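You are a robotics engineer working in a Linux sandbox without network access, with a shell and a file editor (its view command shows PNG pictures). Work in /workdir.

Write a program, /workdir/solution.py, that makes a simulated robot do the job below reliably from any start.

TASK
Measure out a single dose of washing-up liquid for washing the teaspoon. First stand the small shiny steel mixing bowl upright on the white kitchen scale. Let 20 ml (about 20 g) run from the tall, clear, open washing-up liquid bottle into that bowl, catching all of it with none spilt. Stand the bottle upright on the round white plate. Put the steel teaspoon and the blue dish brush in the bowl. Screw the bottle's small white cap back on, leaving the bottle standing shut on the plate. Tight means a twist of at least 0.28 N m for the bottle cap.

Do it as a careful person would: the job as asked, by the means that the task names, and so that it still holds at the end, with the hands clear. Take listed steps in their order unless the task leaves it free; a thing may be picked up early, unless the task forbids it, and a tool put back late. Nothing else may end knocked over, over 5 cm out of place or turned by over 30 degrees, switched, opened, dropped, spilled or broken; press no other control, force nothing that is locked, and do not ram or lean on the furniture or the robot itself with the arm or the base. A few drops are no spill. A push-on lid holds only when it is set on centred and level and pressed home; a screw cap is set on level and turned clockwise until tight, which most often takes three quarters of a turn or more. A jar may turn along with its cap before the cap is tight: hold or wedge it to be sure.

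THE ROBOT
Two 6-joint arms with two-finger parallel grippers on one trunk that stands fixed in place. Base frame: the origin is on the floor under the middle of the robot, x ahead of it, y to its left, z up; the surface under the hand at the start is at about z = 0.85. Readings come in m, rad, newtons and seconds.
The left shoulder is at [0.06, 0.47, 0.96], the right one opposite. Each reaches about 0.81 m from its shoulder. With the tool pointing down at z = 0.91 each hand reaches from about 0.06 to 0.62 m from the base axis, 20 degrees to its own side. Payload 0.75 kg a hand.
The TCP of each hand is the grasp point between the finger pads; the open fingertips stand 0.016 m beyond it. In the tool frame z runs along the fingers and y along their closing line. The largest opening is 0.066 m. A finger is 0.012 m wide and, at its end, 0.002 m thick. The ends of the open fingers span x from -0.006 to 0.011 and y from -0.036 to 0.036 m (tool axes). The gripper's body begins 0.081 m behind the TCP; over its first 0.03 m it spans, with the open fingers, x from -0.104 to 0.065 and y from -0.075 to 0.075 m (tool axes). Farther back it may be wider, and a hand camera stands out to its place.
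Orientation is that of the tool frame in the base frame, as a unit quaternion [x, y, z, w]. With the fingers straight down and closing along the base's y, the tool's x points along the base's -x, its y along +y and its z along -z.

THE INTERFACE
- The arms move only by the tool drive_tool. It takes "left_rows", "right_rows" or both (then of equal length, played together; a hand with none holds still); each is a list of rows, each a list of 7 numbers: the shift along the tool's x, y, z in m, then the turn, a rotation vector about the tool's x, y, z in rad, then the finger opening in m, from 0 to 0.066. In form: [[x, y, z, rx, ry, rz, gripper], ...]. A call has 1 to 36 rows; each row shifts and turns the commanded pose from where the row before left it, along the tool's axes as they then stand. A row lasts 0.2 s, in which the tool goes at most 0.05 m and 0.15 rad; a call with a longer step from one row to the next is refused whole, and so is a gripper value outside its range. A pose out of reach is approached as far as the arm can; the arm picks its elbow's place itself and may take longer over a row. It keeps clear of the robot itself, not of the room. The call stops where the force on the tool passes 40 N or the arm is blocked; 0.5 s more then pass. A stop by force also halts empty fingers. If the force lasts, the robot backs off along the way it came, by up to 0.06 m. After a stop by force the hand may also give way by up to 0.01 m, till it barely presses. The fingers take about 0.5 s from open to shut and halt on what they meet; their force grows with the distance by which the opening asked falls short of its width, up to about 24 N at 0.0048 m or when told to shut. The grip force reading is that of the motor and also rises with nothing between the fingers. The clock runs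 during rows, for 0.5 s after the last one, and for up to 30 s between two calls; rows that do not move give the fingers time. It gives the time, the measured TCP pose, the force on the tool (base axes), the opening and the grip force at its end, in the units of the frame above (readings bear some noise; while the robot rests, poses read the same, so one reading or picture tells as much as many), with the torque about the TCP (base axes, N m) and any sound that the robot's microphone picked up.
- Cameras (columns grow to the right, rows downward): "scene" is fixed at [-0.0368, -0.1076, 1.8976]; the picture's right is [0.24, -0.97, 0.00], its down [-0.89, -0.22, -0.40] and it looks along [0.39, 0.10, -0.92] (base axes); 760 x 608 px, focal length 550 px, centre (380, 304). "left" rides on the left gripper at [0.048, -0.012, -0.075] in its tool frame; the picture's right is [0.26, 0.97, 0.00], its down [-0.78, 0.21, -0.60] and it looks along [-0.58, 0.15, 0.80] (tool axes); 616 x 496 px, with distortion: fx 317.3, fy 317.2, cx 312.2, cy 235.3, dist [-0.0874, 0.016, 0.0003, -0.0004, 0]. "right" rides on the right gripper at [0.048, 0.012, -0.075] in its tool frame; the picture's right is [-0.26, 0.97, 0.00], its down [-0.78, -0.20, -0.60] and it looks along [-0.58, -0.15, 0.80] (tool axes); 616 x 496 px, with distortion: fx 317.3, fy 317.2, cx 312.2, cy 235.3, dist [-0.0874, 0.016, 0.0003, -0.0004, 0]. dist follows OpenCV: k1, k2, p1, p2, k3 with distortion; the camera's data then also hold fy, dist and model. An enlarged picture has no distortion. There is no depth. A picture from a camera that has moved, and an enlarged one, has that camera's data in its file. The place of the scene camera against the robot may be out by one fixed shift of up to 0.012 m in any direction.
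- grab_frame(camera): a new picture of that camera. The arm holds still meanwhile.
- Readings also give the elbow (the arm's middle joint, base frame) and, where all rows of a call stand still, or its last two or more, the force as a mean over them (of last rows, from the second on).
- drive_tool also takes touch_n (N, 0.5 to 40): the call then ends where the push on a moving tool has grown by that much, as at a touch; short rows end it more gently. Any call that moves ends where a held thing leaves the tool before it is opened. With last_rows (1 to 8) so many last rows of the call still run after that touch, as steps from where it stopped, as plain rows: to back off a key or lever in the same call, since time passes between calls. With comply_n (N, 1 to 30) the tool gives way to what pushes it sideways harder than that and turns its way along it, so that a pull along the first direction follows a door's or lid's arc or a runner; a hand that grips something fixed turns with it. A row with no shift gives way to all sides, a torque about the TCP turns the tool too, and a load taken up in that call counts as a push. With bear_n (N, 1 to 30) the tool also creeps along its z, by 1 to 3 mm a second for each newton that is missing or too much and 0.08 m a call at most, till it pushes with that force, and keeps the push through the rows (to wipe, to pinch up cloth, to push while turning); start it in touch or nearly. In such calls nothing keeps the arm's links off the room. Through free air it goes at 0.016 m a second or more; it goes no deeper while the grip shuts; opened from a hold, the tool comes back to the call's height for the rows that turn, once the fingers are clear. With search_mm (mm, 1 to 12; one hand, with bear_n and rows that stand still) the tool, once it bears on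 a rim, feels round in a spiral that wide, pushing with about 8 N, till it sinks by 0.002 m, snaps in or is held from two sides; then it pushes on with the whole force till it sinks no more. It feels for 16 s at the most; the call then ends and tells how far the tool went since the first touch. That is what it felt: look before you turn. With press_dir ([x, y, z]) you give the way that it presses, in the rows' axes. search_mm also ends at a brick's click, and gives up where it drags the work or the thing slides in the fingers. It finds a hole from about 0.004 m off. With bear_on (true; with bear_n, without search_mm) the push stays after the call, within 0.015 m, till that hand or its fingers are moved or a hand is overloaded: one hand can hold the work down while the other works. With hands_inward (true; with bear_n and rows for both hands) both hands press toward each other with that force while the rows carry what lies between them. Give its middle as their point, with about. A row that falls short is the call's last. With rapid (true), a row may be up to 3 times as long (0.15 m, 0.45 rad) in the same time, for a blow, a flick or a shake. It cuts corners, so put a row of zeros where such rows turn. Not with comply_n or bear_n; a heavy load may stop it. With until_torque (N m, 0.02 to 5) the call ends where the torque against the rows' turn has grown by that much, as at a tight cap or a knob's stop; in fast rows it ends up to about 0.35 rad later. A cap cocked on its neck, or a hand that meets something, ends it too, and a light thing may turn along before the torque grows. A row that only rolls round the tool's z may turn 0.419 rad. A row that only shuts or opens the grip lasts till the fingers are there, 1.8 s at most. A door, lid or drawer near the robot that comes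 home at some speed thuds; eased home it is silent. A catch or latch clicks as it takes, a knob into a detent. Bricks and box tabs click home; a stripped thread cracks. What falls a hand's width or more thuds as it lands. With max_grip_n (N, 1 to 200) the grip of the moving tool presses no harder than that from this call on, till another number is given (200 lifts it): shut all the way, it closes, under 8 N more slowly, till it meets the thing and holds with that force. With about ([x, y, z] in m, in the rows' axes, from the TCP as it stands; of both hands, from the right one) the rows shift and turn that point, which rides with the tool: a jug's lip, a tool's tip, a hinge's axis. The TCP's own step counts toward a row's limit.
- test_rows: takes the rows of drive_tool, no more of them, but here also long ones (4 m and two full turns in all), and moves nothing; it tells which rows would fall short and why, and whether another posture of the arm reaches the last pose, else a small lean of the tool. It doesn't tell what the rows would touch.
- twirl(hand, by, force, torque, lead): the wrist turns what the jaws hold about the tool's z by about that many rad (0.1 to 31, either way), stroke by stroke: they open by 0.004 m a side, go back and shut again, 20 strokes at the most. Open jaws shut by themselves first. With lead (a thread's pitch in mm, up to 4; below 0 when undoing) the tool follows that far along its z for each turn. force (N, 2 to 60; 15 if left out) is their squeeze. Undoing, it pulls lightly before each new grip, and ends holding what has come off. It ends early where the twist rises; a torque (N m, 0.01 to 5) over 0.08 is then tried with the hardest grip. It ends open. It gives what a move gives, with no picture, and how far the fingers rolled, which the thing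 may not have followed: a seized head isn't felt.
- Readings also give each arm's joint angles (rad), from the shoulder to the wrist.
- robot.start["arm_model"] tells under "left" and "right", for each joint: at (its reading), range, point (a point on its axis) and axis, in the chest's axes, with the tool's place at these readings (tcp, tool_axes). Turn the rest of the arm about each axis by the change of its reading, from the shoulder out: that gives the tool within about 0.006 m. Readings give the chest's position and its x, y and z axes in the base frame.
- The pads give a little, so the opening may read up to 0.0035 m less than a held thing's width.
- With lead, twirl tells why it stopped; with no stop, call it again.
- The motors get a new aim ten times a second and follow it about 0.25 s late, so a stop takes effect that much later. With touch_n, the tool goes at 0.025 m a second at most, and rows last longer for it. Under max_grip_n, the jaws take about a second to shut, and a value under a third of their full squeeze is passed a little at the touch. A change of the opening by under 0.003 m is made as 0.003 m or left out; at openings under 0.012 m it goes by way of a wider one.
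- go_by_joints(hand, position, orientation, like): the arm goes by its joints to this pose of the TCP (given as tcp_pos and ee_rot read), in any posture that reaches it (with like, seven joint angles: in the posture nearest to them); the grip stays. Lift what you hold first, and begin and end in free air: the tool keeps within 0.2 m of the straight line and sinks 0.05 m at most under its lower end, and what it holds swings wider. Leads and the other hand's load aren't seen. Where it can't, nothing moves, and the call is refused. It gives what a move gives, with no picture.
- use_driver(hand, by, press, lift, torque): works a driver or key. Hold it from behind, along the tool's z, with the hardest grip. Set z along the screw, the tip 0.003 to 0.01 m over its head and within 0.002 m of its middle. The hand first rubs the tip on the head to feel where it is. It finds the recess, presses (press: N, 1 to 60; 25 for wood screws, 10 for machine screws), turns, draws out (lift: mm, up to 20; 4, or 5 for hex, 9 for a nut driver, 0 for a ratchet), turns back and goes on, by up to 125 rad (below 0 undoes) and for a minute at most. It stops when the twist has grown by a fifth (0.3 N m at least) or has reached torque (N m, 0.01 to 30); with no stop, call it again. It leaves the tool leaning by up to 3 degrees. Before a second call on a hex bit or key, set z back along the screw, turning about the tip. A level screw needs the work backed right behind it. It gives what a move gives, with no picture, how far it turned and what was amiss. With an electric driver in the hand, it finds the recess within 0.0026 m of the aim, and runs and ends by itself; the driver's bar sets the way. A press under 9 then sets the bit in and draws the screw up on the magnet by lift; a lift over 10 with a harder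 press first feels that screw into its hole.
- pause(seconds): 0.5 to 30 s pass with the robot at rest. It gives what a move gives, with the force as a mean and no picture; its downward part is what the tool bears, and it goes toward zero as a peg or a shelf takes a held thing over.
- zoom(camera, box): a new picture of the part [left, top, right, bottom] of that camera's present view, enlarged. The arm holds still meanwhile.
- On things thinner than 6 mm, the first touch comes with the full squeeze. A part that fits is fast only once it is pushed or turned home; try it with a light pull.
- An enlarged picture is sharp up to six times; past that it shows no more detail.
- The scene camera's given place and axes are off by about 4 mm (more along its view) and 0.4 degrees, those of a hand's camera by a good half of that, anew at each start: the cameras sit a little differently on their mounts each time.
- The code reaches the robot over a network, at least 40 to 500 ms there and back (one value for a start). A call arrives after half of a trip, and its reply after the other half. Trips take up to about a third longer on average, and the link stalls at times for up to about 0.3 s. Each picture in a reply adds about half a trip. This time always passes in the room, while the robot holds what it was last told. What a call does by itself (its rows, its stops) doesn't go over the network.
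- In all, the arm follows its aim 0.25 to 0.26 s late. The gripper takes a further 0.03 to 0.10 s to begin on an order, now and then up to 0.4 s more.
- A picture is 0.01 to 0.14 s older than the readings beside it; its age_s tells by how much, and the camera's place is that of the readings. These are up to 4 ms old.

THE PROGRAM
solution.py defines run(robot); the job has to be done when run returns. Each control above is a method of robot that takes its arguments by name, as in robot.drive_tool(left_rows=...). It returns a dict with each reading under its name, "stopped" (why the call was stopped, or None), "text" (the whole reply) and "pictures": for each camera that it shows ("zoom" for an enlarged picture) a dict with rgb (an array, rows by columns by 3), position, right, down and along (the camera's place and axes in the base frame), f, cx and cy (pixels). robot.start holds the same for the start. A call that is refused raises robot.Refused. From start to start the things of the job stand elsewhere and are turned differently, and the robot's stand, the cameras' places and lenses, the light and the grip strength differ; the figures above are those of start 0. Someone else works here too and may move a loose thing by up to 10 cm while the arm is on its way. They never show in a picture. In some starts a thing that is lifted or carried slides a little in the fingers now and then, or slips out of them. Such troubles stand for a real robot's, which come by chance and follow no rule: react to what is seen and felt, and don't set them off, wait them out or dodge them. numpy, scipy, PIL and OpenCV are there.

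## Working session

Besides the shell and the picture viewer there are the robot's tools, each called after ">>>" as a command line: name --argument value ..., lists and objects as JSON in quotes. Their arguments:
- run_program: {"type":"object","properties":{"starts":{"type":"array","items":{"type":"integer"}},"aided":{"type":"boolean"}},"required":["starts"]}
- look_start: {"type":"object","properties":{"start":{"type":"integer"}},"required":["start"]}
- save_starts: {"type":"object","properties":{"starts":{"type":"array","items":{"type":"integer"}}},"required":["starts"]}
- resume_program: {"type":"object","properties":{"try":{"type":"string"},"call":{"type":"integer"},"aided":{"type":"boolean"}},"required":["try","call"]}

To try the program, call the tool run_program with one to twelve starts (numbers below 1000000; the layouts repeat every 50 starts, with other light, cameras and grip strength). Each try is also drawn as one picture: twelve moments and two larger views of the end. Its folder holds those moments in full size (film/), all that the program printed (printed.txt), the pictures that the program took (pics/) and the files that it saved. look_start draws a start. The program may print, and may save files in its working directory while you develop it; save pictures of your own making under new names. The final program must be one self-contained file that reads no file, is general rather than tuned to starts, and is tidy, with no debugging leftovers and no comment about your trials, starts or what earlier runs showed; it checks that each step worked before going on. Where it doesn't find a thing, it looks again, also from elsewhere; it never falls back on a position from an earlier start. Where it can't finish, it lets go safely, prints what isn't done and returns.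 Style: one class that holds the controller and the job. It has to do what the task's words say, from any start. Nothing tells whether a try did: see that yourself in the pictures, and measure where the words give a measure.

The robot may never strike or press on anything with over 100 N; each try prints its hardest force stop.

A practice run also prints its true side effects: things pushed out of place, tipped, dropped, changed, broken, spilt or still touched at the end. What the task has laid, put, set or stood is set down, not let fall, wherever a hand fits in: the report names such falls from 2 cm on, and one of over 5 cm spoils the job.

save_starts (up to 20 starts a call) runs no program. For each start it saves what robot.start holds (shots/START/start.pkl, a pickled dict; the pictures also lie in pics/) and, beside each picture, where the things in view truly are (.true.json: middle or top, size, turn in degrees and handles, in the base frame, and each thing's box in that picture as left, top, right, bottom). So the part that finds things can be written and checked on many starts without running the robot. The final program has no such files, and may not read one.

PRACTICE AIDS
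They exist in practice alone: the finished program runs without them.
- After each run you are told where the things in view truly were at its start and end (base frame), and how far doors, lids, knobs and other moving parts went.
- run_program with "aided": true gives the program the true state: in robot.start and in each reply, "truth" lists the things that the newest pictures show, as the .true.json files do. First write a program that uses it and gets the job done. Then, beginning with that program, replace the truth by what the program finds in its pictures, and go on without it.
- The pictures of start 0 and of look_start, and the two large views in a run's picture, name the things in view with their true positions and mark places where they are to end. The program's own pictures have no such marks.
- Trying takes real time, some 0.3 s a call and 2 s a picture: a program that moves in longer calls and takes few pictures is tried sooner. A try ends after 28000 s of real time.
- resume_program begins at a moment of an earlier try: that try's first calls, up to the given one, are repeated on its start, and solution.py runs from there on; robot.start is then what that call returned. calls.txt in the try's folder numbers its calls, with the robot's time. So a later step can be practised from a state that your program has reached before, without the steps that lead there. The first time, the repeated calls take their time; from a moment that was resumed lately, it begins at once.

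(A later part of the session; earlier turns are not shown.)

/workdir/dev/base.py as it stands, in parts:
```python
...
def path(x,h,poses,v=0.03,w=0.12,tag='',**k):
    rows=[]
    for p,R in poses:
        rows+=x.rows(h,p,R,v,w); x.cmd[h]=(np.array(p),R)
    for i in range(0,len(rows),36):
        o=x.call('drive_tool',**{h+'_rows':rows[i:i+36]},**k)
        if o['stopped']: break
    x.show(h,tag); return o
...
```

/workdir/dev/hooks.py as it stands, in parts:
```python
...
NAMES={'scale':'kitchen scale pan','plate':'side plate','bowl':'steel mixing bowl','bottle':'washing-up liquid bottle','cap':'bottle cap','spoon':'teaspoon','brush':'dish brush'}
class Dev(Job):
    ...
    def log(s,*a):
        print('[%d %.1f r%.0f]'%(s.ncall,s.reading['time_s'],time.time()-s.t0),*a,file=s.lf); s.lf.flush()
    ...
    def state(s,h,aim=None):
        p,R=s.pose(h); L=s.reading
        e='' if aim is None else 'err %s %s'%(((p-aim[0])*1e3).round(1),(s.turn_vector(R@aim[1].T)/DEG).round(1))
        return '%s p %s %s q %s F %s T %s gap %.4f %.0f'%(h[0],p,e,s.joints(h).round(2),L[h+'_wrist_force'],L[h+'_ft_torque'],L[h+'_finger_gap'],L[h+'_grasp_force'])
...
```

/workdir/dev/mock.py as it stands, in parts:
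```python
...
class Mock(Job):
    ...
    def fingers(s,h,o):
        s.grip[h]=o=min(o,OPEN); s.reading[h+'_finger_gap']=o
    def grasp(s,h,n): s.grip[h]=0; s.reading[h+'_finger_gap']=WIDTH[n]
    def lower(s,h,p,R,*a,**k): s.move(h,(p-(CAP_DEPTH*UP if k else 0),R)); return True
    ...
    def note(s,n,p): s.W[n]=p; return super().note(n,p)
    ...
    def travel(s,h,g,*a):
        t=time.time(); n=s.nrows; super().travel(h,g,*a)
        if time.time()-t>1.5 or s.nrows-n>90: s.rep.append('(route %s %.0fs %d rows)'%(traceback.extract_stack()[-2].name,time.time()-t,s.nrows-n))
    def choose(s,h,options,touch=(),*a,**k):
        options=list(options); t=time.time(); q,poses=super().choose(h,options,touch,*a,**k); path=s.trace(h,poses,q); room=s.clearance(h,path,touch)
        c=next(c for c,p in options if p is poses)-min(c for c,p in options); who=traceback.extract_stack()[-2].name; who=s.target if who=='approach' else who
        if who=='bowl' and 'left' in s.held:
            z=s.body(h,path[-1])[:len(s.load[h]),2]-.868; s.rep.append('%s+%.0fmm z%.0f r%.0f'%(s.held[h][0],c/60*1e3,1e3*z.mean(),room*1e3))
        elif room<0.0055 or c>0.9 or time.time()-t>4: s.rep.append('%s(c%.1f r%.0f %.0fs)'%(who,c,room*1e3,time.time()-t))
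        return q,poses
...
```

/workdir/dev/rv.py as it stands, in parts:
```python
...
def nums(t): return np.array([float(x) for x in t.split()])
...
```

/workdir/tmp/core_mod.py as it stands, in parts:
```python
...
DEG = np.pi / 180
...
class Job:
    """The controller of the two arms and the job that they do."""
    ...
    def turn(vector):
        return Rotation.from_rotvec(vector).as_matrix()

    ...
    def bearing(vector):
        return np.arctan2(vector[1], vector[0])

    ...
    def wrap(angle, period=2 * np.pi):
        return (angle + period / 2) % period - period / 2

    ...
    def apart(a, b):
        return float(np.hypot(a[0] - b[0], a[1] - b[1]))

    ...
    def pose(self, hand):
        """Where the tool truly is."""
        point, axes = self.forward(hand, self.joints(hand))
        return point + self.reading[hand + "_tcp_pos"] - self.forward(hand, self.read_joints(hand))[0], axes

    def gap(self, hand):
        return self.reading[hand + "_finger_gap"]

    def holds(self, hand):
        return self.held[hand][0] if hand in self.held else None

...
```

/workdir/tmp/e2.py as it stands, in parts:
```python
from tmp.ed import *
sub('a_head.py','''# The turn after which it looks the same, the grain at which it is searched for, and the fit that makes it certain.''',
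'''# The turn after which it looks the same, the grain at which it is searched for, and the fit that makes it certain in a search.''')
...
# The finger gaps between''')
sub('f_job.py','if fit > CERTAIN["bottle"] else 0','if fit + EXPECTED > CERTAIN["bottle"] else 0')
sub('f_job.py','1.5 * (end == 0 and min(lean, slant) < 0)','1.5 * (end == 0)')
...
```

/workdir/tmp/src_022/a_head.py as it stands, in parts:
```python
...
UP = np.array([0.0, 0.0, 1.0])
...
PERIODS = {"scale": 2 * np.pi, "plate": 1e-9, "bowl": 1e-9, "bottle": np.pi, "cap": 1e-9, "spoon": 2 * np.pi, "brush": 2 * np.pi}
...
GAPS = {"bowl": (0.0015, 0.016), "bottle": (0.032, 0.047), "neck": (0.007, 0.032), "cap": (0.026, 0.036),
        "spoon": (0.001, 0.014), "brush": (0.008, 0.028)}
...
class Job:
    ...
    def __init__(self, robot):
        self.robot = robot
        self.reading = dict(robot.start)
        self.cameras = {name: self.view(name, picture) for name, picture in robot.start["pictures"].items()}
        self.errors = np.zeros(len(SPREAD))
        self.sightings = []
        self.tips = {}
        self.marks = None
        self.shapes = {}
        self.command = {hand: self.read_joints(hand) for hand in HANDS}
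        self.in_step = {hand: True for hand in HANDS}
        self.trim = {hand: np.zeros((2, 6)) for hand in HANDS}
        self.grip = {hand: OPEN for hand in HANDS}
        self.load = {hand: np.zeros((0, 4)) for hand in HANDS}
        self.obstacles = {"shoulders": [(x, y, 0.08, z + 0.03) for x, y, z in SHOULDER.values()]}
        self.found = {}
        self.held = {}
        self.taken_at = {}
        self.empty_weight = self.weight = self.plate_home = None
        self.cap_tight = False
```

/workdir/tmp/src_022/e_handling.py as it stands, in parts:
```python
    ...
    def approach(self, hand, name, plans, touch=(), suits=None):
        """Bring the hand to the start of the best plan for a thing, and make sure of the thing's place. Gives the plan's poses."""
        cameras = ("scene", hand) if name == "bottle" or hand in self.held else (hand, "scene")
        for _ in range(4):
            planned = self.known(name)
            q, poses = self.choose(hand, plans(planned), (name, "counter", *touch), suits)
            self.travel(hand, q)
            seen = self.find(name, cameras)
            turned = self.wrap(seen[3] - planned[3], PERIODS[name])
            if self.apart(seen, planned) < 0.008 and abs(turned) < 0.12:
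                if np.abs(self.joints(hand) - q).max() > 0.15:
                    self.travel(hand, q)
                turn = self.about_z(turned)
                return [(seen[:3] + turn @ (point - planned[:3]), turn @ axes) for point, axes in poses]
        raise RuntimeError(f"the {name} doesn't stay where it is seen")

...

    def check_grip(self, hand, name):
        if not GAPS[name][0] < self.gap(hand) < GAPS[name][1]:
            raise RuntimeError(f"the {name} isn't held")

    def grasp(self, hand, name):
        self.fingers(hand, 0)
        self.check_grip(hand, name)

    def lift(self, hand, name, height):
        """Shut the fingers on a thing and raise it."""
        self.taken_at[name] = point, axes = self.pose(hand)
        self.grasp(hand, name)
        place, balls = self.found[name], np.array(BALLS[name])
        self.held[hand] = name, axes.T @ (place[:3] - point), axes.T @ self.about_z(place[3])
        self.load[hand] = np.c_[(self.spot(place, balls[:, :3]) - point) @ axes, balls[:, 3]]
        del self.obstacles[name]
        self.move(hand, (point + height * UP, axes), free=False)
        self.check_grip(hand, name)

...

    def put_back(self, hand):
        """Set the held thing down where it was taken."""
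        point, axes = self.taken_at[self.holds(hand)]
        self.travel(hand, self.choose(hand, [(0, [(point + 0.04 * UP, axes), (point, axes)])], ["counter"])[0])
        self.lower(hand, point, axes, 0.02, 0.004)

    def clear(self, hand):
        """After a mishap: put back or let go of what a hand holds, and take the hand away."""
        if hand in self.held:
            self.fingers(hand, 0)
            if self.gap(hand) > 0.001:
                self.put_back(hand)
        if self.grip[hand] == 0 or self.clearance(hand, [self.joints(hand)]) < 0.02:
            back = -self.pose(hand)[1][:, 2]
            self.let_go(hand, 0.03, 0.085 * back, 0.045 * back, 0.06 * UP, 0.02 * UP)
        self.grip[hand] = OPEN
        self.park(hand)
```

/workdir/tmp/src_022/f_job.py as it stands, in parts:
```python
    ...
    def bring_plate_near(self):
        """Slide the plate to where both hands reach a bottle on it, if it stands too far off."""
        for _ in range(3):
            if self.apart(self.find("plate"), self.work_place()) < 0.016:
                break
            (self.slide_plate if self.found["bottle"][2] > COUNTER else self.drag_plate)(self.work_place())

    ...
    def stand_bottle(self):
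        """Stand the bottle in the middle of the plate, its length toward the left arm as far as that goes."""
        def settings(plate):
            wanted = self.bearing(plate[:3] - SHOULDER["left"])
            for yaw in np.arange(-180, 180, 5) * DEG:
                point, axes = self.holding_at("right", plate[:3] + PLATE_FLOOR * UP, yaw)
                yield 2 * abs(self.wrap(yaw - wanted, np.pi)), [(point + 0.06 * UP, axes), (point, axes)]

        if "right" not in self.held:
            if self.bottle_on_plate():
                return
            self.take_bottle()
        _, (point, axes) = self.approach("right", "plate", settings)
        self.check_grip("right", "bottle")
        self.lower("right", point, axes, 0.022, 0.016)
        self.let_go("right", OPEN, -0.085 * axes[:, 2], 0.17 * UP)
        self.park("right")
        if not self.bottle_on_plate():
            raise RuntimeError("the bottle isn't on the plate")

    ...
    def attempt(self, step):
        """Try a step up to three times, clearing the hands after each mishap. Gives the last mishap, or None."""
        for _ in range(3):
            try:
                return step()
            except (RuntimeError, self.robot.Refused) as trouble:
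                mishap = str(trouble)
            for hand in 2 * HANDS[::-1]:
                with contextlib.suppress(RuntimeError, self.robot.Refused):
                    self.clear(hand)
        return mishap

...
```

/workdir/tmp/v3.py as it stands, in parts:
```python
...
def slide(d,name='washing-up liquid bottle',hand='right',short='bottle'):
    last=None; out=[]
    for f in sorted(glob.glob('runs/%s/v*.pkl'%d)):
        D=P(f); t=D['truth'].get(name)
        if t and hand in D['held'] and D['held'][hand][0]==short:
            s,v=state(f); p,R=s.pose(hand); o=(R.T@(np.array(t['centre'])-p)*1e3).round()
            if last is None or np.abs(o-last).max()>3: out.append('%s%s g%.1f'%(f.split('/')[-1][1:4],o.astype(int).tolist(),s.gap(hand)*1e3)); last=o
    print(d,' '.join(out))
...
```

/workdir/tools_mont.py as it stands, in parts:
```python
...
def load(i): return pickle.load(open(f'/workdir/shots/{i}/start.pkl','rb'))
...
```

```bash
cd /workdir && cat > tmp/v4.py <<'EOF'
from dev.rv import *
from dev.mock import NAMES
MID={'spoon':0.007,'brush':0.02,'bowl':0.05,'cap':0.022,'bottle':0.147}
for short in('spoon','brush','cap'):
  out=[]
  for d in sorted(glob.glob('runs/02[12]*')):
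    last=None
    for f in sorted(glob.glob('%s/v*.pkl'%d)):
        if os.path.getsize(f)<1e5: continue
        D=P(f); t=D['truth'].get(NAMES[short])
        for hand in D['held']:
          if t and D['held'][hand][0]==short:
            s,v=state(f); p,R=s.pose(hand); _,off,turn=D['held'][hand]
            c=p+R@(off+turn@[0,0,MID[short]]); o=((np.array(t['centre'])-c)*1e3).round(); T=R@turn
            if last is None or np.abs(o-last).max()>5:
                out.append('%s:%s%s%s'%(d[10+4:],f.split('/')[-1][1:4],str(o.astype(int).tolist()).replace(' ',''),'' if short=='cap' else 'y%.0f t%.0f'%(s.wrap(t['yaw']*DEG-s.bearing(T[:,0]))/DEG,t['tilt']-np.arccos(T[2,2])/DEG))); last=o
  print(short,' '.join(out))
EOF
./py tmp/v4.py | fold -w 230; grep -h -A1 "fingers 0 r" runs/02[12]*/log.txt | grep -o "gap 0.0[34][0-9]* " | tr -d '\n' | sed 's/gap 0.0//g' | fold -w 200
```

```text
spoon 0:242[-8,-2,2]y1 t0 1:229[-5,-7,-2]y8 t2 13:273[-2,0,5]y-12 t44 19:258[1,16,-5]y3 t3 25:267[4,1,-2]y-1 t3 28:233[1,-2,2]y-1 t1 32:275[-3,2,-1]y2 t9 67:242[-2,8,-1]y1 t1 10:240[-3,-1,-1]y-1 t-0 11:307[-5,-1,1]y8 t-0 16:256[4,
-2,2]y1 t5 25:257[7,-5,0]y-1 t-2 3:238[0,-7,0]y-1 t7 34:242[2,-1,0]y-1 t-1 68:259[-2,6,0]y1 t-0 7:243[0,-2,-2]y0 t-0 78:284[7,-2,2]y-1 t0 8:222[1,0,0]y-2 t1
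brush 0:269[-17,-2,-7]y-1 t1 1:254[-7,-7,-6]y1 t0 13:298[-7,0,-3]y1 t-4 18:270[-8,7,-3]y1 t-1 19:283[-5,14,1]y6 t-12 19:367[-4,14,-5]y1 t0 25:293[-3,-4,-2]y-2 t-4 25:374[1,3,-3]y0 t-0 25:455[-2,-4,-5]y-0 t-1 28:258[-1,-1,-4]y-1 t0
 32:300[-4,-4,-3]y2 t-0 67:267[-6,10,-3]y0 t1 8:305[-2,-4,-4]y1 t-0 10:266[-7,-6,-4]y1 t-1 11:335[-10,2,-3]y0 t-0 16:283[0,4,-2]y2 t1 24:628[0,6,-3]y2 t0 25:283[-2,-1,-3]y1 t0 3:265[-5,-6,-4]y0 t-1 34:272[-6,-2,-1]y-3 t-7 68:287[-
9,5,-5]y1 t-1 7:269[-5,2,-5]y1 t-0 78:311[0,-5,-3]y1 t2 8:249[-3,-4,-4]y1 t-0
cap 0:321[-8,0,0] 1:291[-6,-5,1] 13:335[-2,-9,1] 18:317[-3,4,2] 18:348[3,6,2] 19:405[1,7,-1] 25:550[-5,0,-1] 28:310[7,-5,-3] 32:333[-1,-1,2] 67:312[2,4,2] 8:341[-2,-2,-1] 10:314[1,-5,2] 11:378[-5,-1,-2] 16:332[1,-2,1] 25:330[-6,1,
1] 3:304[6,-5,2] 34:306[4,-2,1] 68:324[-1,4,1] 7:305[-4,-2,1] 78:347[6,-1,-2] 8:293[-2,-4,0]
317 317 380 380 314 314 314 314 321 321 405 405 316 316 318 318 319 328 406 406 319 319 319 319 314 314 407 407 315 315 315 315 320 320 403 403 317 317 317 317 316 316 405 405 316 316 316 316 317 317 
396 396 314 314 315 315 404 404 315 315 313 313 317 317 393 393 319 319 312 312 312 312 402 402 315 315 312 312 317 317 405 405 317 317 317 317 319 319 403 395 311 311 314 314 320 320 406 406 320 320 
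320 320 318 318 405 382 372 319 319 405 405 316 316 319 319 318 318 389 389 318 318 318 318 319 319 407 407 319 319 319 319 317 317 317 317 406 406 320 320 318 318 319 319 403 403 319 319 319 319 316 
316 404 404 314 314 312 312 312 312 405 405 318 318 318 318 
```

```bash
cd /workdir && cat > tmp/t12.py <<'EOF'
from dev.rv import *
for d in sorted(glob.glob('runs/02[12]*')):
    out=[]; cam=None
    for m in re.finditer(r'LOCATE bottle scene fit ([-\d.]+) (\w+) \[([^\]]*)\] moved ([\d.]+) off \[([^\]]*)\] ([-\d.]+) (\S+)',open(d+'/log.txt').read()):
        fit,ok,p,mv,off,yaw,f=m.groups(); p=nums(p)
        if float(fit)<0.42 or abs(float(yaw))<7: continue
        if cam is None: cam=P(d+'/'+f)['view']['position']
        look=np.arctan2(p[1]-cam[1],p[0]-cam[0]); true=p[3]-float(yaw)*DEG
        out.append('%s:e%.0f,rel%.0f,el%.0f'%(f[1:4],float(yaw),Job.wrap(true-look,np.pi)/DEG,np.arctan2(np.hypot(*(p[:2]-cam[:2])),cam[2]-1.0)/DEG))
    if out: print(d[5:],' '.join(out[:6]))
C=np.array([load(i)['pictures']['scene']['position'] for i in list(range(40))+list(range(50,90))]); print(C.min(0),C.max(0))
EOF
./py tmp/t12.py
```

```text
022_start11 010:e-71,rel-18,el36 011:e61,rel11,el43
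022_start16 315:e7,rel-49,el9
022_start25 298:e-7,rel86,el18 301:e-8,rel86,el18
022_start36 124:e-24,rel10,el30 128:e-24,rel10,el30 137:e-23,rel10,el30 141:e-24,rel10,el30 150:e-24,rel10,el30 154:e-24,rel10,el30
022_start68 311:e-8,rel-81,el11
[-0.0482 -0.3295  1.895 ] [0.8124 0.3757 2.3268]
```

```bash
cd /workdir && sed -n '/STEP put_spoon_in/,/SAVED put_spoon/p' runs/022_start68/log.txt | grep -v "drive 1 " | cut -c1-215; grep -B12 -A12 "stopped: st" runs/022_start8/log.txt | cut -c1-215 | head -34
```

```text
[229 340.4 r2120] ==== STEP put_spoon_in
[230 340.4 r2122] LOCATE spoon scene fit 0.67 OK [ 0.3486 -0.1092  0.85    2.3434] moved 0.0 off [ 1.6 -2.2] 0.3 v230_scene.pkl 2.6s
[230 340.4 r2122]   choose cost 2.31 best 0.00 378 q [ 1.15  0.92  0.64 -0.19  1.09  0.4 ] room 0.007 0.0s
[232 350.4 r2160]   drive 36 l p [ 0.368  -0.1281  0.9258] err [ 2.9 -1.9  1.4] [ 0.4 -0.6  0.2] q [ 1.15  0.95  0.58 -0.21  1.12  0.39] F [2.1, -2.2, 3.5] T [-0.38, -0.22, -0.11] gap 0.0658 0
[234 351.4 r2167] LOCATE spoon left fit 0.35 LOW [ 0.3462 -0.108   0.85    2.4216] moved 2.7 off [-0.8 -1. ] 4.7 v234_left.pkl 0.1s
[235 351.4 r2169] LOCATE spoon scene fit 0.35 LOW [ 0.3466 -0.1124  0.85    2.4018] moved 3.8 off [-0.4 -5.4] 3.6 v235_scene.pkl 2.8s
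[235 351.4 r2169] SEARCH spoon scene
[237 351.4 r2202] LOCATE spoon scene fit 0.35 LOW [ 0.7106 -0.5686  0.85   -1.6263] moved 1.6 off [ 363.6 -461.6] 132.8 v237_scene.pkl 24.0s
[238 351.4 r2205] LOCATE spoon scene fit 0.28 LOW [ 0.6702 -0.1558  0.85   -1.6437] moved 3.3 off [323.2 -48.8] 131.8 v238_scene.pkl 3.1s
[239 351.4 r2208] LOCATE spoon scene fit 0.36 LOW [0.597  0.4338 0.85   1.7047] moved 1.2 off [250.  540.8] -36.3 v239_scene.pkl 2.7s
[240 351.4 r2210] LOCATE spoon scene fit 0.25 LOW [ 0.6712 -0.483   0.85    1.5514] moved 2.3 off [ 324.2 -376. ] -45.1 v240_scene.pkl 2.8s
[241 351.4 r2213] LOCATE spoon scene fit 0.18 LOW [ 0.6774 -0.2514  0.85    1.4844] moved 16.6 off [ 330.4 -144.4] -48.9 v241_scene.pkl 2.7s
[243 367.9 r2251]   drive 35 l p [0.2052 0.6278 1.157 ] err [ 5.2 -2.2 -3. ] [-0.5 -0.8 -0.5] q [-0.84 -0.43  1.66  0.02  1.9   0.  ] F [8.2, 6.8, 8.5] T [0.37, -0.22, 0.05] gap 0.0658 0
[243 367.9 r2251] SEARCH spoon scene
[245 367.9 r2279] LOCATE spoon scene fit 0.68 OK [ 0.3486 -0.1092  0.85    2.3479] moved 1.8 off [ 1.6 -2.2] 0.5 v245_scene.pkl 20.9s
[247 383.1 r2313]   drive 36 l p [ 0.3742 -0.123   0.9276] err [9.1 3.2 3.3] [ 0.1 -0.8  0.4] q [ 1.14  0.92  0.63 -0.2   1.1   0.39] F [1.8, -1.6, 4.8] T [0.03, 0.07, -0.03] gap 0.0658 0
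[248 384.7 r2318]   drive 5 l p [ 0.3647 -0.127   0.8876] err [-0.5 -0.9  4.3] [ 0.  -0.5 -0.3] q [ 1.15  0.93  0.74 -0.22  0.98  0.43] F [2.4, -5.6, 6.7] T [0.37, 0.22, 0.1] gap 0.0258 0
[256 391.2 r2342]   fingers 0 l p [ 0.3628 -0.1292  0.8694]  q [ 1.16  0.95  0.77 -0.22  0.93  0.45] F [-0.6, -1.5, 9.8] T [0.35, 0.32, 0.16] gap 0.0067 20
[257 393.0 r2349]   drive 6 l p [ 0.3663 -0.1283  0.9283] err [ 1.3 -1.4 -1.3] [ 0.3 -0.3 -0.1] q [ 1.15  0.95  0.58 -0.21  1.13  0.39] F [-4.5, 12.5, -6.7] T [-0.28, -0.19, -0.04] gap 0.0067 21
[257 393.0 r2349]   choose cost 4.41 best 4.28 5224 q [ 0.74  0.67  1.05  0.03  0.22 -0.22] room 0.011 0.5s
[258 397.0 r2364]   drive 14 l p [ 0.5831 -0.0175  1.0422] err [-5.1 -4.2 -1.6] [ 0.6 -0.  -0.4] q [ 0.75  0.67  1.05 -0.01  0.23 -0.19] F [6.9, -6.4, 5.2] T [0.27, 0.31, 0.03] gap 0.0067 21
[259 397.0 r2366] LOCATE bowl scene fit 0.70 OK [ 0.5729  0.007   0.868  -0.0022] moved 0.5 off [ 1.9 -5. ]  v259_scene.pkl 1.4s
[260 399.5 r2376]   drive 9 l p [ 0.6138 -0.0335  0.9914] err [ 2.9 -0.1 12.6] [-0.6 -1.2  0. ] q [ 0.74  0.85  0.9   0.03  0.17 -0.23] F [-20.6, 18.0, 0.5] T [0.35, 0.34, 0.0] gap 0.0067 21
[263 402.4 r2388]   drive 4 l p [ 0.6091 -0.0334  0.963 ] err [-1.8  0.  -0.8] [ 0.1 -0.  -0.2] q [ 0.74  0.87  0.95  0.07  0.12 -0.27] F [4.0, -4.2, 6.2] T [0.3, 0.37, 0.02] gap 0.0067 21
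[264 404.0 r2395]   fingers 0.0227 l p [ 0.6089 -0.0337  0.9622]  q [ 0.74  0.87  0.95  0.08  0.12 -0.27] F [3.1, -4.1, 1.3] T [0.11, 0.04, -0.02] gap 0.0227 0
[265 406.2 r2401]   drive 8 l p [ 0.5884 -0.0138  1.0269] err [ -0.2  -0.5 -16.9] [1.2 1.5 0.2] q [ 0.74  0.69  1.05  0.02  0.23 -0.21] F [19.8, -19.8, -1.6] T [-0.26, -0.35, 0.0] gap 0.0227 0
[265 406.2 r2401]   choose cost 0.00 best 0.00 4 q [ 0.92  0.19  1.44 -0.05  1.34  0.26] room 0.122 0.0s
[266 408.9 r2406]   drive 10 l p [0.3308 0.1178 1.0178] err [ -5.9   0.2 -10.2] [1.3 0.9 0.1] q [ 0.94  0.2   1.46 -0.05  1.34  0.28] F [11.4, -15.2, 2.3] T [-0.4, -0.18, -0.04] gap 0.0658 0
[271 412.8 r2419] WEIGH 217 q6 -0.17
[272 419.5 r2435]   drive 30 l p [0.2045 0.6236 1.1556] err [ 4.5 -6.4 -4.4] [-1.5 -0.9 -1. ] q [-0.84 -0.43  1.67  0.03  1.91 -0.  ] F [8.2, 8.3, 8.2] T [0.25, -0.32, 0.02] gap 0.0658 0
[272 419.5 r2435] SAVED put_spoon_in at call 272
[291 432.7 r2266]   drive 30 r p [ 0.293  -0.2004  1.1846] err [-1.7 -1.4 -3.7] [-1.1  0.3 -0.3] q [ 0.86  0.1   1.01 -0.01  2.04 -2.82] F [1.5, 0.8, 5.3] T [0.39, -0.24, 0.03] gap 0.0318 32
[293 433.7 r2272] HELDCAP [-0.0015  0.      0.0215] planned [ 0.     -0.0016  0.0213] off [1.8 1.5]  v293_right.pkl
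[294 435.4 r2278]   drive 2 r p [ 0.2985 -0.2049  1.188 ] err [-2.9  2.3 -0.5] [-0.2 -0.4  0.8] q [ 0.84  0.1   1.01 -0.01  2.03 -2.86] F [-0.6, 0.9, -7.8] T [-0.25, 0.11, -0.03] gap 0.0318 32
[298 437.8 r2290]   drive 2 r p [ 0.2878 -0.1878  1.1866] err [-1.1 -1.1 -1.9] [-0.4  0.  -0.2] q [ 0.89  0.13  0.97 -0.    2.05 -2.79] F [-10.9, -14.8, -17.2] T [0.29, -0.39, 0.02] gap 0.0318 32
[301 438.8 r2295] MOUTH rough [ 0.3195 -0.1821  1.149 ] standing [ 0.3163 -0.186   0.856   1.8898] found [ 0.3174 -0.1851  1.149 ] off [1.4 1.9]  v301_right.pkl
[301 438.8 r2295]    TRUTH [('bottle', [[0.316, -0.187, 1.003], 110.0, 0], True), ('cap', [[0.284, -0.19, 1.187], 94.0, 1], True)]
[302 440.5 r2300]   drive 4 r p [ 0.3174 -0.1843  1.1837] err [-1.3  0.1 -0.8] [-0.4  0.   0.3] q [ 0.84  0.21  0.86 -0.    2.07 -2.86] F [-14.1, -14.5, -18.9] T [0.39, -0.24, 0.03] gap 0.0318 32
[303 441.3 r2303]   drive 1 r p [ 0.3188 -0.1845  1.1773] err [ 0.1 -0.2  0.8] [ 0.1 -0.2 -0. ] q [ 0.84  0.19  0.91 -0.    2.03 -2.85] F [14.9, 17.8, 16.6] T [-0.33, 0.26, -0.01] gap 0.0318 32
[304 442.1 r2305]   drive 1 r p [ 0.3187 -0.1849  1.1752] err [-0.3 -0.7  1.1] [ 0.1 -0.1  0. ] q [ 0.84  0.19  0.93 -0.    2.02 -2.85] F [14.8, 16.9, 16.7] T [-0.38, 0.22, 0.01] gap 0.0318 32
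[305 442.9 r2308]   drive 1 r p [ 0.3186 -0.1852  1.1723] err [-0.4 -1.   0.9] [-0.   0.  -0.1] q [ 0.84  0.18  0.95 -0.    2.   -2.85] F [13.7, 17.6, 17.3] T [-0.39, 0.26, -0.02] gap 0.0318 32
[306 443.7 r2310]   drive 1 r p [ 0.3186 -0.185   1.1708] err [-0.4 -0.8  2.2] [ 0.2 -0.2 -0.1] q [ 0.84  0.17  0.97 -0.    1.99 -2.85] F [13.8, 15.7, 18.0] T [-0.35, 0.26, 0.0] gap 0.0318 32
[307 444.4 r2313]   drive 1 r p [ 0.3178 -0.1856  1.1709] err [-1.1 -1.3  5.2] [ 0.7 -0.7 -0. ] q [ 0.84  0.16  0.98 -0.    1.98 -2.85] F [12.2, 14.8, 18.5] T [-0.28, 0.31, -0.02] gap 0.0318 32
[308 450.2 r2334]    call drive_tool {'bear_n': 8, 'search_mm': 6} stopped: stopped in row 1 (right hand): it sank and bears again, or is held from two sides; the commanded pos | the right tool went since the first 
[308 450.2 r2334] ROLL 0.00 q6 -2.85 Tz 0.08 left 0.01 p [ 0.32   -0.1844  1.1544] gap 0.0318
[308 450.2 r2334] REGRIP
[310 452.0 r2340]   fingers 0.0478 r p [ 0.32   -0.1845  1.1543]  q [ 0.83  0.12  1.1  -0.    1.87 -2.85] F [-0.1, 1.5, 2.8] T [0.11, -0.13, 0.02] gap 0.0477 0
[311 452.8 r2342]   drive 1 r p [ 0.32   -0.1845  1.1543] err [-0.1 -0.6  0.5] [ 0.   0.  -0.1] q [ 0.83  0.12  1.1  -0.    1.87 -2.85] F [-0.3, 2.3, 1.9] T [0.08, -0.15, -0.01] gap 0.0477 0
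[312 453.6 r2345]   drive 1 r p [ 0.3197 -0.1843  1.1474] err [ 0.2  0.1 -3.6] [-0.3  0.7  0.1] q [ 0.83  0.16  1.07  0.    1.92 -2.86] F [-12.9, -12.6, -16.0] T [0.25, -0.35, -0.07] gap 0.0477 0
[313 454.5 r2348]   drive 1 r p [ 0.3214 -0.1849  1.1487] err [ 1.2 -0.5 -2.2] [-0.6  0.2 -0. ] q [ 0.83  0.16  1.07 -0.    1.92 -2.86] F [-1.2, -1.0, -8.5] T [-0.01, 0.11, 0.01] gap 0.0477 0
[314 455.3 r2351]   drive 1 r p [ 0.3204 -0.1832  1.1492] err [ 0.1  1.  -1.1] [ 0.   0.1 -0.1] q [ 0.83  0.16  1.06  0.    1.92 -2.85] F [9.0, 8.9, 6.3] T [-0.26, 0.12, -0.06] gap 0.0477 0
[315 456.0 r2353]   drive 1 r p [ 0.319  -0.1838  1.1519] err [-1.1 -0.2  0.8] [0.  0.3 0. ] q [ 0.83  0.16  1.06  0.    1.93 -2.85] F [-2.3, -0.7, -10.3] T [0.27, -0.35, -0.03] gap 0.0477 0
[316 456.8 r2356]   drive 1 r p [ 0.3192 -0.1849  1.1506] err [-0.3 -0.8  0.2] [ 0.2  0.1 -0.1] q [ 0.83  0.15  1.07  0.    1.92 -2.85] F [11.8, 12.8, 10.1] T [-0.04, 0.1, 0.0] gap 0.0477 0
[317 458.0 r2359]   fingers 0 r p [ 0.3192 -0.1852  1.1506]  q [ 0.83  0.15  1.08  0.    1.92 -2.85] F [13.1, 15.4, 15.2] T [-0.36, 0.3, -0.04] gap 0.0318 32
[318 458.8 r2362]   drive 1 r p [ 0.3175 -0.1861  1.1503] err [-2.  -1.7  5.3] [ 0.6 -0.6 -0. ] q [ 0.84  0.13  1.1  -0.    1.9  -2.85] F [12.4, 14.8, 18.8] T [-0.49, 0.44, 0.0] gap 0.0318 32
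[319 460.0 r2367] ROLL 0.20 q6 -2.66 Tz 0.02 left -0.03 p [ 0.3175 -0.1865  1.1502] gap 0.0318
```

```bash
cd /workdir && cat > tmp/e3.py <<'EOF'
from tmp.ed import *
sub('e_handling.py','''            turned = self.wrap(seen[3] - planned[3], PERIODS[name])
            if self.apart(seen, planned) < 0.008 and abs(turned) < 0.12:
''','''            turned = self.wrap(seen[3] - planned[3], PERIODS[name])
            if name == "bottle" and abs(turned) < 0.55:  # Its outline hardly shows so small a turn.
                turned = 0
            if self.apart(seen, planned) < 0.008 and abs(turned) < 0.12:
                self.note(name, np.r_[seen[:3], planned[3] + turned])
''')
cut('e_handling.py','    def check_grip(','    def lift(','''    def check_grip(self, hand, name):
        """Make sure that a thing is between the fingers. The bottle tapers, so they close as it slides down."""
        if not GAPS[name][0] < self.gap(hand) < GAPS[name][1]:
            raise RuntimeError(f"the {name} isn't held")
        if name == "bottle" and self.gap(hand) < self.first_gap[hand] - 0.00065:
            raise RuntimeError("the bottle has slid in the fingers")

    def grasp(self, hand, name):
        self.fingers(hand, 0)
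        self.first_gap[hand] = self.gap(hand)
        self.check_grip(hand, name)

''')
sub('a_head.py','''        self.taken_at = {}
''','''        self.taken_at = {}
        self.first_gap = {}
''')
cut('e_handling.py','    def put_back(','    def clear(','''    def put_back(self, hand):
        """Set the held thing down where it was taken. It may hang lower in the fingers than it did."""
        point, axes = self.taken_at[self.holds(hand)]
        options = [(-10 * above, [(point + above * UP, axes), (point, axes)]) for above in (0.075, 0.05)]
        q, ((over, _), _) = self.choose(hand, options, ["counter"])
        self.travel(hand, q)
        self.lower(hand, point, axes, over[2] - point[2], 0.004)

''')
sub('f_job.py','[(point + 0.06 * UP, axes), (point, axes)]\n\n        if "right" not in self.held','[(point + 0.065 * UP, axes), (point, axes)]\n\n        if "right" not in self.held')
sub('f_job.py','self.lower("right", point, axes, 0.022, 0.016)','self.lower("right", point, axes, 0.038, 0.016)')
sub('f_job.py','''"""Try a step up to three times''','''"""Try a step up to four times''')
sub('f_job.py','''        for _ in range(3):
            try:
                return step()''','''        for _ in range(4):
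            try:
                return step()''')
EOF
./py tmp/e3.py; sed -i "s/def grasp(s,h,n): s.grip\[h\]=0; /def grasp(s,h,n): s.grip[h]=0; s.first_gap[h]=0; /" dev/mock.py
sed -n '/STEP dose/,/SAVED stand_bottle/p' runs/022_start3/log.txt | grep " r p " | awk '{print $1,$(NF-1)}' | uniq -f1 | tr '\n' ' '; echo; for d in runs/02[12]*; do echo -n "$d: "; sed -n '/STEP dose/,/SAVED stand_bottle/p' $d/log.txt | grep " r p " | awk '{g=$(NF-1); if (g>0.03 && g<0.047) print $1,g*1000}' | uniq -f1 | tr '\n' ' '; echo; done
```

```text
[117 0.0659 [121 0.0389 [123 0.0385 [204 0.0377 [215 0.0655 
runs/021_start0: [133 38 [212 37.3 
runs/021_start1: [126 40.5 
runs/021_start13: [124 40.6 
runs/021_start18: [131 40.7 [141 40.5 [190 40.3 [234 40.5 
runs/021_start19: [129 40.3 [206 38.9 
runs/021_start25: [145 40.5 
runs/021_start28: [126 39.6 [189 38.3 [202 37.3 
runs/021_start32: [132 40.4 [163 40.2 
runs/021_start67: [129 39.3 [173 39.1 [221 39 
runs/021_start8: [122 40.2 [124 40.5 [160 40.2 
runs/022_start10: [128 40.5 
runs/022_start11: [185 40.3 [186 39.5 
runs/022_start16: [132 40.6 [222 40.3 
runs/022_start24: [196 40.5 [197 38.2 [227 38 [245 37.2 [283 38.2 [284 39.3 [285 41.3 [286 41.8 [290 41.5 [292 42 [293 42.5 
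runs/022_start25: [146 40.5 
runs/022_start3: [121 38.9 [123 38.5 [204 37.7 
runs/022_start34: [123 40.7 
runs/022_start36: 
runs/022_start68: [127 40.6 [131 40.5 [139 40.6 [184 40.5 
runs/022_start7: [127 40.3 
runs/022_start78: [157 40.4 
runs/022_start8: [112 40.5 
```

```bash
cd /workdir && ls && wc -l src/*.py && cat mk.sh && cat src/a_head.py
```

```text
__pycache__
dev
mk.sh
mo.py
pics
py
runs
shots
solution.py
src
start0
tmp
tools_mont.py
  140 src/a_head.py
  388 src/b_motion.py
  257 src/c_camera.py
  115 src/d_edges.py
  141 src/d_finding.py
   97 src/e_handling.py
  488 src/f_job.py
    4 src/z_run.py
 1630 total
#!/bin/bash
cd /workdir; cat src/[a-y]_*.py > tmp/core.py
if [ -n "$1" ]; then cat tmp/core.py dev/hooks.py dev/$1.py > solution.py; else cat tmp/core.py src/z_run.py > solution.py; fi
python3 -m py_compile solution.py && wc -l solution.py
"""Dose 20 g of washing-up liquid into the bowl on the scale, add spoon and brush, and cap the bottle on the plate."""
import contextlib
import itertools

import cv2
import numpy as np
from scipy.optimize import least_squares
from scipy.sparse.csgraph import dijkstra
from scipy.spatial.transform import Rotation

UP = np.array([0.0, 0.0, 1.0])
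DEG = np.pi / 180
HANDS = ("left", "right")

# The arms: shoulders, link lengths, joint directions and joint ranges.
SHOULDER = {"left": np.array([0.06, 0.47, 0.96]), "right": np.array([0.06, -0.47, 0.96])}
SIDE = {"left": 1, "right": -1}
SIGN = {"left": np.array([-1.0, 1, 1, -1, 1, -1]), "right": np.ones(6)}
UPPER_ARM, UPPER_BEND, FOREARM, HAND = np.hypot(0.3, 0.06), np.arctan2(0.06, 0.3), 0.3, 0.2
LOWEST = np.array([-3.054, -1.815, 0.035, -3.054, -1.832, -3.054])
HIGHEST = np.array([3.054, 1.221, 3.106, 3.054, 2.199, 3.054])
OPEN = 0.066
HOUSING = [[0, -0.055, -0.092, 0.024], [0, 0.055, -0.092, 0.024], [0, 0, -0.11, 0.04], [0, 0, -0.16, 0.04],
           [0.045, 0, -0.095, 0.03], [-0.07, 0, -0.105, 0.036]]

# Heights and sizes of the things, in m.
COUNTER, HEADROOM = 0.85, 1.55
PAN_HEIGHT, DISPLAY = 0.018, np.array([-0.104, 0.0, 0.018])
PLATE_RADIUS, PLATE_HEIGHT, PLATE_FLOOR = 0.0995, 0.02, 0.006
BOWL_RADIUS, BOWL_HEIGHT = 0.103, 0.10
BOWL_INSIDE = np.array([[0.0, 0.044, 0.066, 0.082, 0.092, 0.098, 0.105], [0.002, 0.003, 0.016, 0.036, 0.06, 0.1, 0.1]])
BOTTLE_HEIGHT = 0.293
CAP_RADIUS, CAP_HEIGHT, CAP_DEPTH = 0.0165, 0.044, 0.017
DOSE, TIGHT = 20, 0.28

# Balls (x, y, z, radius) that fill each thing, in its own frame: on what it stands, x along its length.
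BALLS = {
    "scale": [[x, y, -0.042, 0.06] for x in (-0.07, 0.034) for y in (-0.028, 0.028)],
    "plate": [[0, 0, -0.08, 0.1]],
    "bowl": [[across * np.cos(a), across * np.sin(a), z, radius] for across, z, radius, count in
             ((0.1, 0.096, 0.004, 36), (0.088, 0.05, 0.008, 18), (0.062, 0.016, 0.008, 12))
             for a in np.arange(count) * 2 * np.pi / count],
    "bottle": [[x, 0, z, 0.023] for x in (-0.02, 0.02) for z in np.arange(0.023, 0.23, 0.033)]
              + [[0, 0, 0.245, 0.025], [0, 0, 0.278, 0.015]],
    "cap": [[0, 0, 0.017, 0.017], [0, 0, 0.033, 0.011]],
    "spoon": [[x, 0, 0.0105 + 0.1 * x, 0.004] for x in np.arange(-0.067, 0.03, 0.012)]
             + [[0.045, -0.006, 0.008, 0.008], [0.045, 0.006, 0.008, 0.008], [0.064, 0, 0.008, 0.005]],
    "brush": [[x, 0, 0.021 + 0.11 * x, 0.01] for x in np.arange(-0.115, 0.08, 0.0125)]
              + [[0.1 + x, y, z, 0.008] for x, y in ((0.017, 0), (0, 0.017), (0, -0.017), (-0.017, 0)) for z in (0.008, 0.031)],
}

# For each thing: the height of its middle, how far around it a picture has to reach, how far its edges move as it turns.
FRAMES = {"scale": (0.018, 0.17, 0.09), "plate": (0.02, 0.135, 0), "bowl": (0.1, 0.14, 0), "bottle": (0.16, 0.14, 0.018),
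          "cap": (0.02, 0.05, 0), "spoon": (0.008, 0.1, 0.055), "brush": (0.02, 0.16, 0.1)}
# The turn after which it looks the same, the grain at which it is searched for, and the fit that makes it certain in a search.
PERIODS = {"scale": 2 * np.pi, "plate": 1e-9, "bowl": 1e-9, "bottle": np.pi, "cap": 1e-9, "spoon": 2 * np.pi, "brush": 2 * np.pi}
GRAINS = {"scale": 0.003, "plate": 0.004, "bowl": 0.003, "bottle": 0.002, "cap": 0.0017, "spoon": 0.002, "brush": 0.004}
CERTAIN = {"scale": 0.54, "plate": 0.48, "bowl": 0.42, "bottle": 0.45, "cap": 0.53, "spoon": 0.49, "brush": 0.5}
# So much less is enough where it was last seen.
EXPECTED = 0.09
# The finger gaps between which it is held.
GAPS = {"bowl": (0.0015, 0.016), "bottle": (0.032, 0.047), "neck": (0.007, 0.032), "cap": (0.026, 0.036),
        "spoon": (0.001, 0.014), "brush": (0.008, 0.028)}

# What the cameras look for. BODIES are stacks of ovals (height, half length, half width), of which the silhouette shows.
# RINGS (x, y, z, radius) and OUTLINES (x, half width, z) are sharp edges.
BODIES = {
    "bottle": [[0, 0.001, 0.001], [0, 0.0404, 0.0205], [0.008, 0.0422, 0.0216], [0.06, 0.0428, 0.0225], [0.12, 0.0415, 0.022],
               [0.16, 0.0403, 0.0213], [0.195, 0.0385, 0.0202], [0.23, 0.034, 0.0185], [0.255, 0.0259, 0.017],
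               [0.2756, 0.0142, 0.0142], [0.292, 0.0132, 0.0132]],
    "cap": [[0, 0.001, 0.001], [0, 0.0165, 0.0165], [0.023, 0.016, 0.016]],
}
RINGS = {"scale": [[-0.104, -0.055, 0.02, 0.009]], "plate": [[0, 0, 0.019, 0.0992]],
         "bowl": [[0, 0, 0.099, 0.103], [0, 0, 0.099, 0.098]], "bottle": [[0, 0, 0.292, 0.0118]],
         "mouth": [[0, 0, 0, 0.0124], [0, 0, -0.019, 0.0124]], "cap": [[0, 0, 0.0227, 0.0163], [0, 0, 0.0414, 0.0105]],
         "brush": [[0.104, 0, 0.032, 0.0205]]}
OUTLINES = {
    "scale": [[[-0.128, 0, 0.017], [-0.128, 0.065, 0.017], [-0.122, 0.079, 0.017], [-0.108, 0.085, 0.017], [0.072, 0.085, 0.017],
               [0.086, 0.079, 0.017], [0.092, 0.065, 0.017], [0.092, 0, 0.017]],
              [[-0.116, 0, 0.018], [-0.116, 0.03, 0.018], [-0.092, 0.03, 0.018], [-0.092, 0, 0.018]]],
    "spoon": [[[-0.0705, 0, 0.002], [-0.0685, 0.0034, 0.002], [-0.065, 0.0041, 0.0023], [-0.03, 0.0032, 0.0065], [0, 0.002, 0.011],
               [0.015, 0.002, 0.013], [0.022, 0.0027, 0.011], [0.026, 0.0065, 0.01], [0.032, 0.0117, 0.0095], [0.04, 0.0142, 0.009],
               [0.047, 0.0144, 0.009], [0.056, 0.0126, 0.009], [0.064, 0.0084, 0.01], [0.068, 0.004, 0.01], [0.069, 0, 0.01]]],
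    "brush": [[[-0.123, 0, 0.007], [-0.121, 0.0057, 0.007], [-0.114, 0.0105, 0.006], [-0.06, 0.0122, 0.009], [-0.03, 0.0112, 0.0145],
               [0, 0.009, 0.02], [0.035, 0.0074, 0.028], [0.07, 0.0087, 0.032], [0.086, 0.01, 0.032]]],
}

# The back and the right end of the counter are taken up: posts (x, y, radius, height), seen from the scale.
TAKEN = ([(0.265, y, 0.1, 0.095) for y in np.arange(-0.6, 0.7, 0.1)] + [(0.45, y, 0.13, 0.35) for y in np.arange(-0.9, 0.8, 0.15)]
         + [(0.06, -0.7, 0.07, 0.1), (0.06, -0.82, 0.07, 0.1), (0.26, -0.75, 0.12, 0.28), (0.3, 0.52, 0.15, 0.18)])
FRONT_EDGE, FREE_DEPTH = -0.268, 0.06

# The digits 0 to 9 of the scale's display: how much ink lies in each of 8 by 5 cells.
DIGITS = np.array([list(map(int, digit)) for digit in (
    "1797167276940589404994049850586828517961", "1692087920329200292002920019201394388877",
    "2798277287310670039302950295007833498877", "1798277286210660178101585110498727828972",
    "0059001990055911819154191967984449300191", "5889476210752208999443068000498627738971",
    "0698258264841109799397068850495827717971", "7789944367001930057001930049100670007600",
    "2798277176850663878158376940498606838982", "1797177286940588506949879011485628528971")]) / 9

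# The map of the counter: one cell a millimetre, rows toward the robot, columns to its right.
MAP_CORNER, MAP_SHAPE, CELL = np.array([0.80, 0.70]), (560, 1400), 0.001

# How far the cameras and the joints' zeros may be out: scene camera (turn, shift), then for
# each hand its six joints and its camera's mount (turn, shift).
SPREAD = np.r_[[0.007] * 3, [0.008] * 3,
               np.tile([0.007, 0.007, 0.008, 0.035, 0.035, 0.035] + [0.003] * 3 + [0.002] * 3, 2)]

# The outlines of the open fingertips in the left hand's picture (the right one's is its mirror
# image) when the camera sits as given, and their middles in the tool frame.
TIP_OUTLINES = np.array([[[122.1, 147.1], [211.3, 139.0], [209.0, 170.1], [167.6, 248.7]],
                         [[420.0, 301.9], [403.5, 215.8], [416.4, 190.4], [484.1, 228.1]]])
TIP_MIDDLES = np.array([[0.005, -0.036, 0.003], [0.005, 0.036, 0.003]])


class Job:
    """The controller of the two arms and the job that they do."""

    def __init__(self, robot):
        self.robot = robot
        self.reading = dict(robot.start)
        self.cameras = {name: self.view(name, picture) for name, picture in robot.start["pictures"].items()}
        self.errors = np.zeros(len(SPREAD))
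        self.sightings = []
        self.tips = {}
        self.marks = None
        self.shapes = {}
        self.command = {hand: self.read_joints(hand) for hand in HANDS}
        self.in_step = {hand: True for hand in HANDS}
        self.trim = {hand: np.zeros((2, 6)) for hand in HANDS}
        self.grip = {hand: OPEN for hand in HANDS}
        self.load = {hand: np.zeros((0, 4)) for hand in HANDS}
        self.obstacles = {"shoulders": [(x, y, 0.08, z + 0.03) for x, y, z in SHOULDER.values()]}
        self.found = {}
        self.held = {}
        self.taken_at = {}
        self.first_gap = {}
        self.empty_weight = self.weight = self.plate_home = None
        self.cap_tight = False
```

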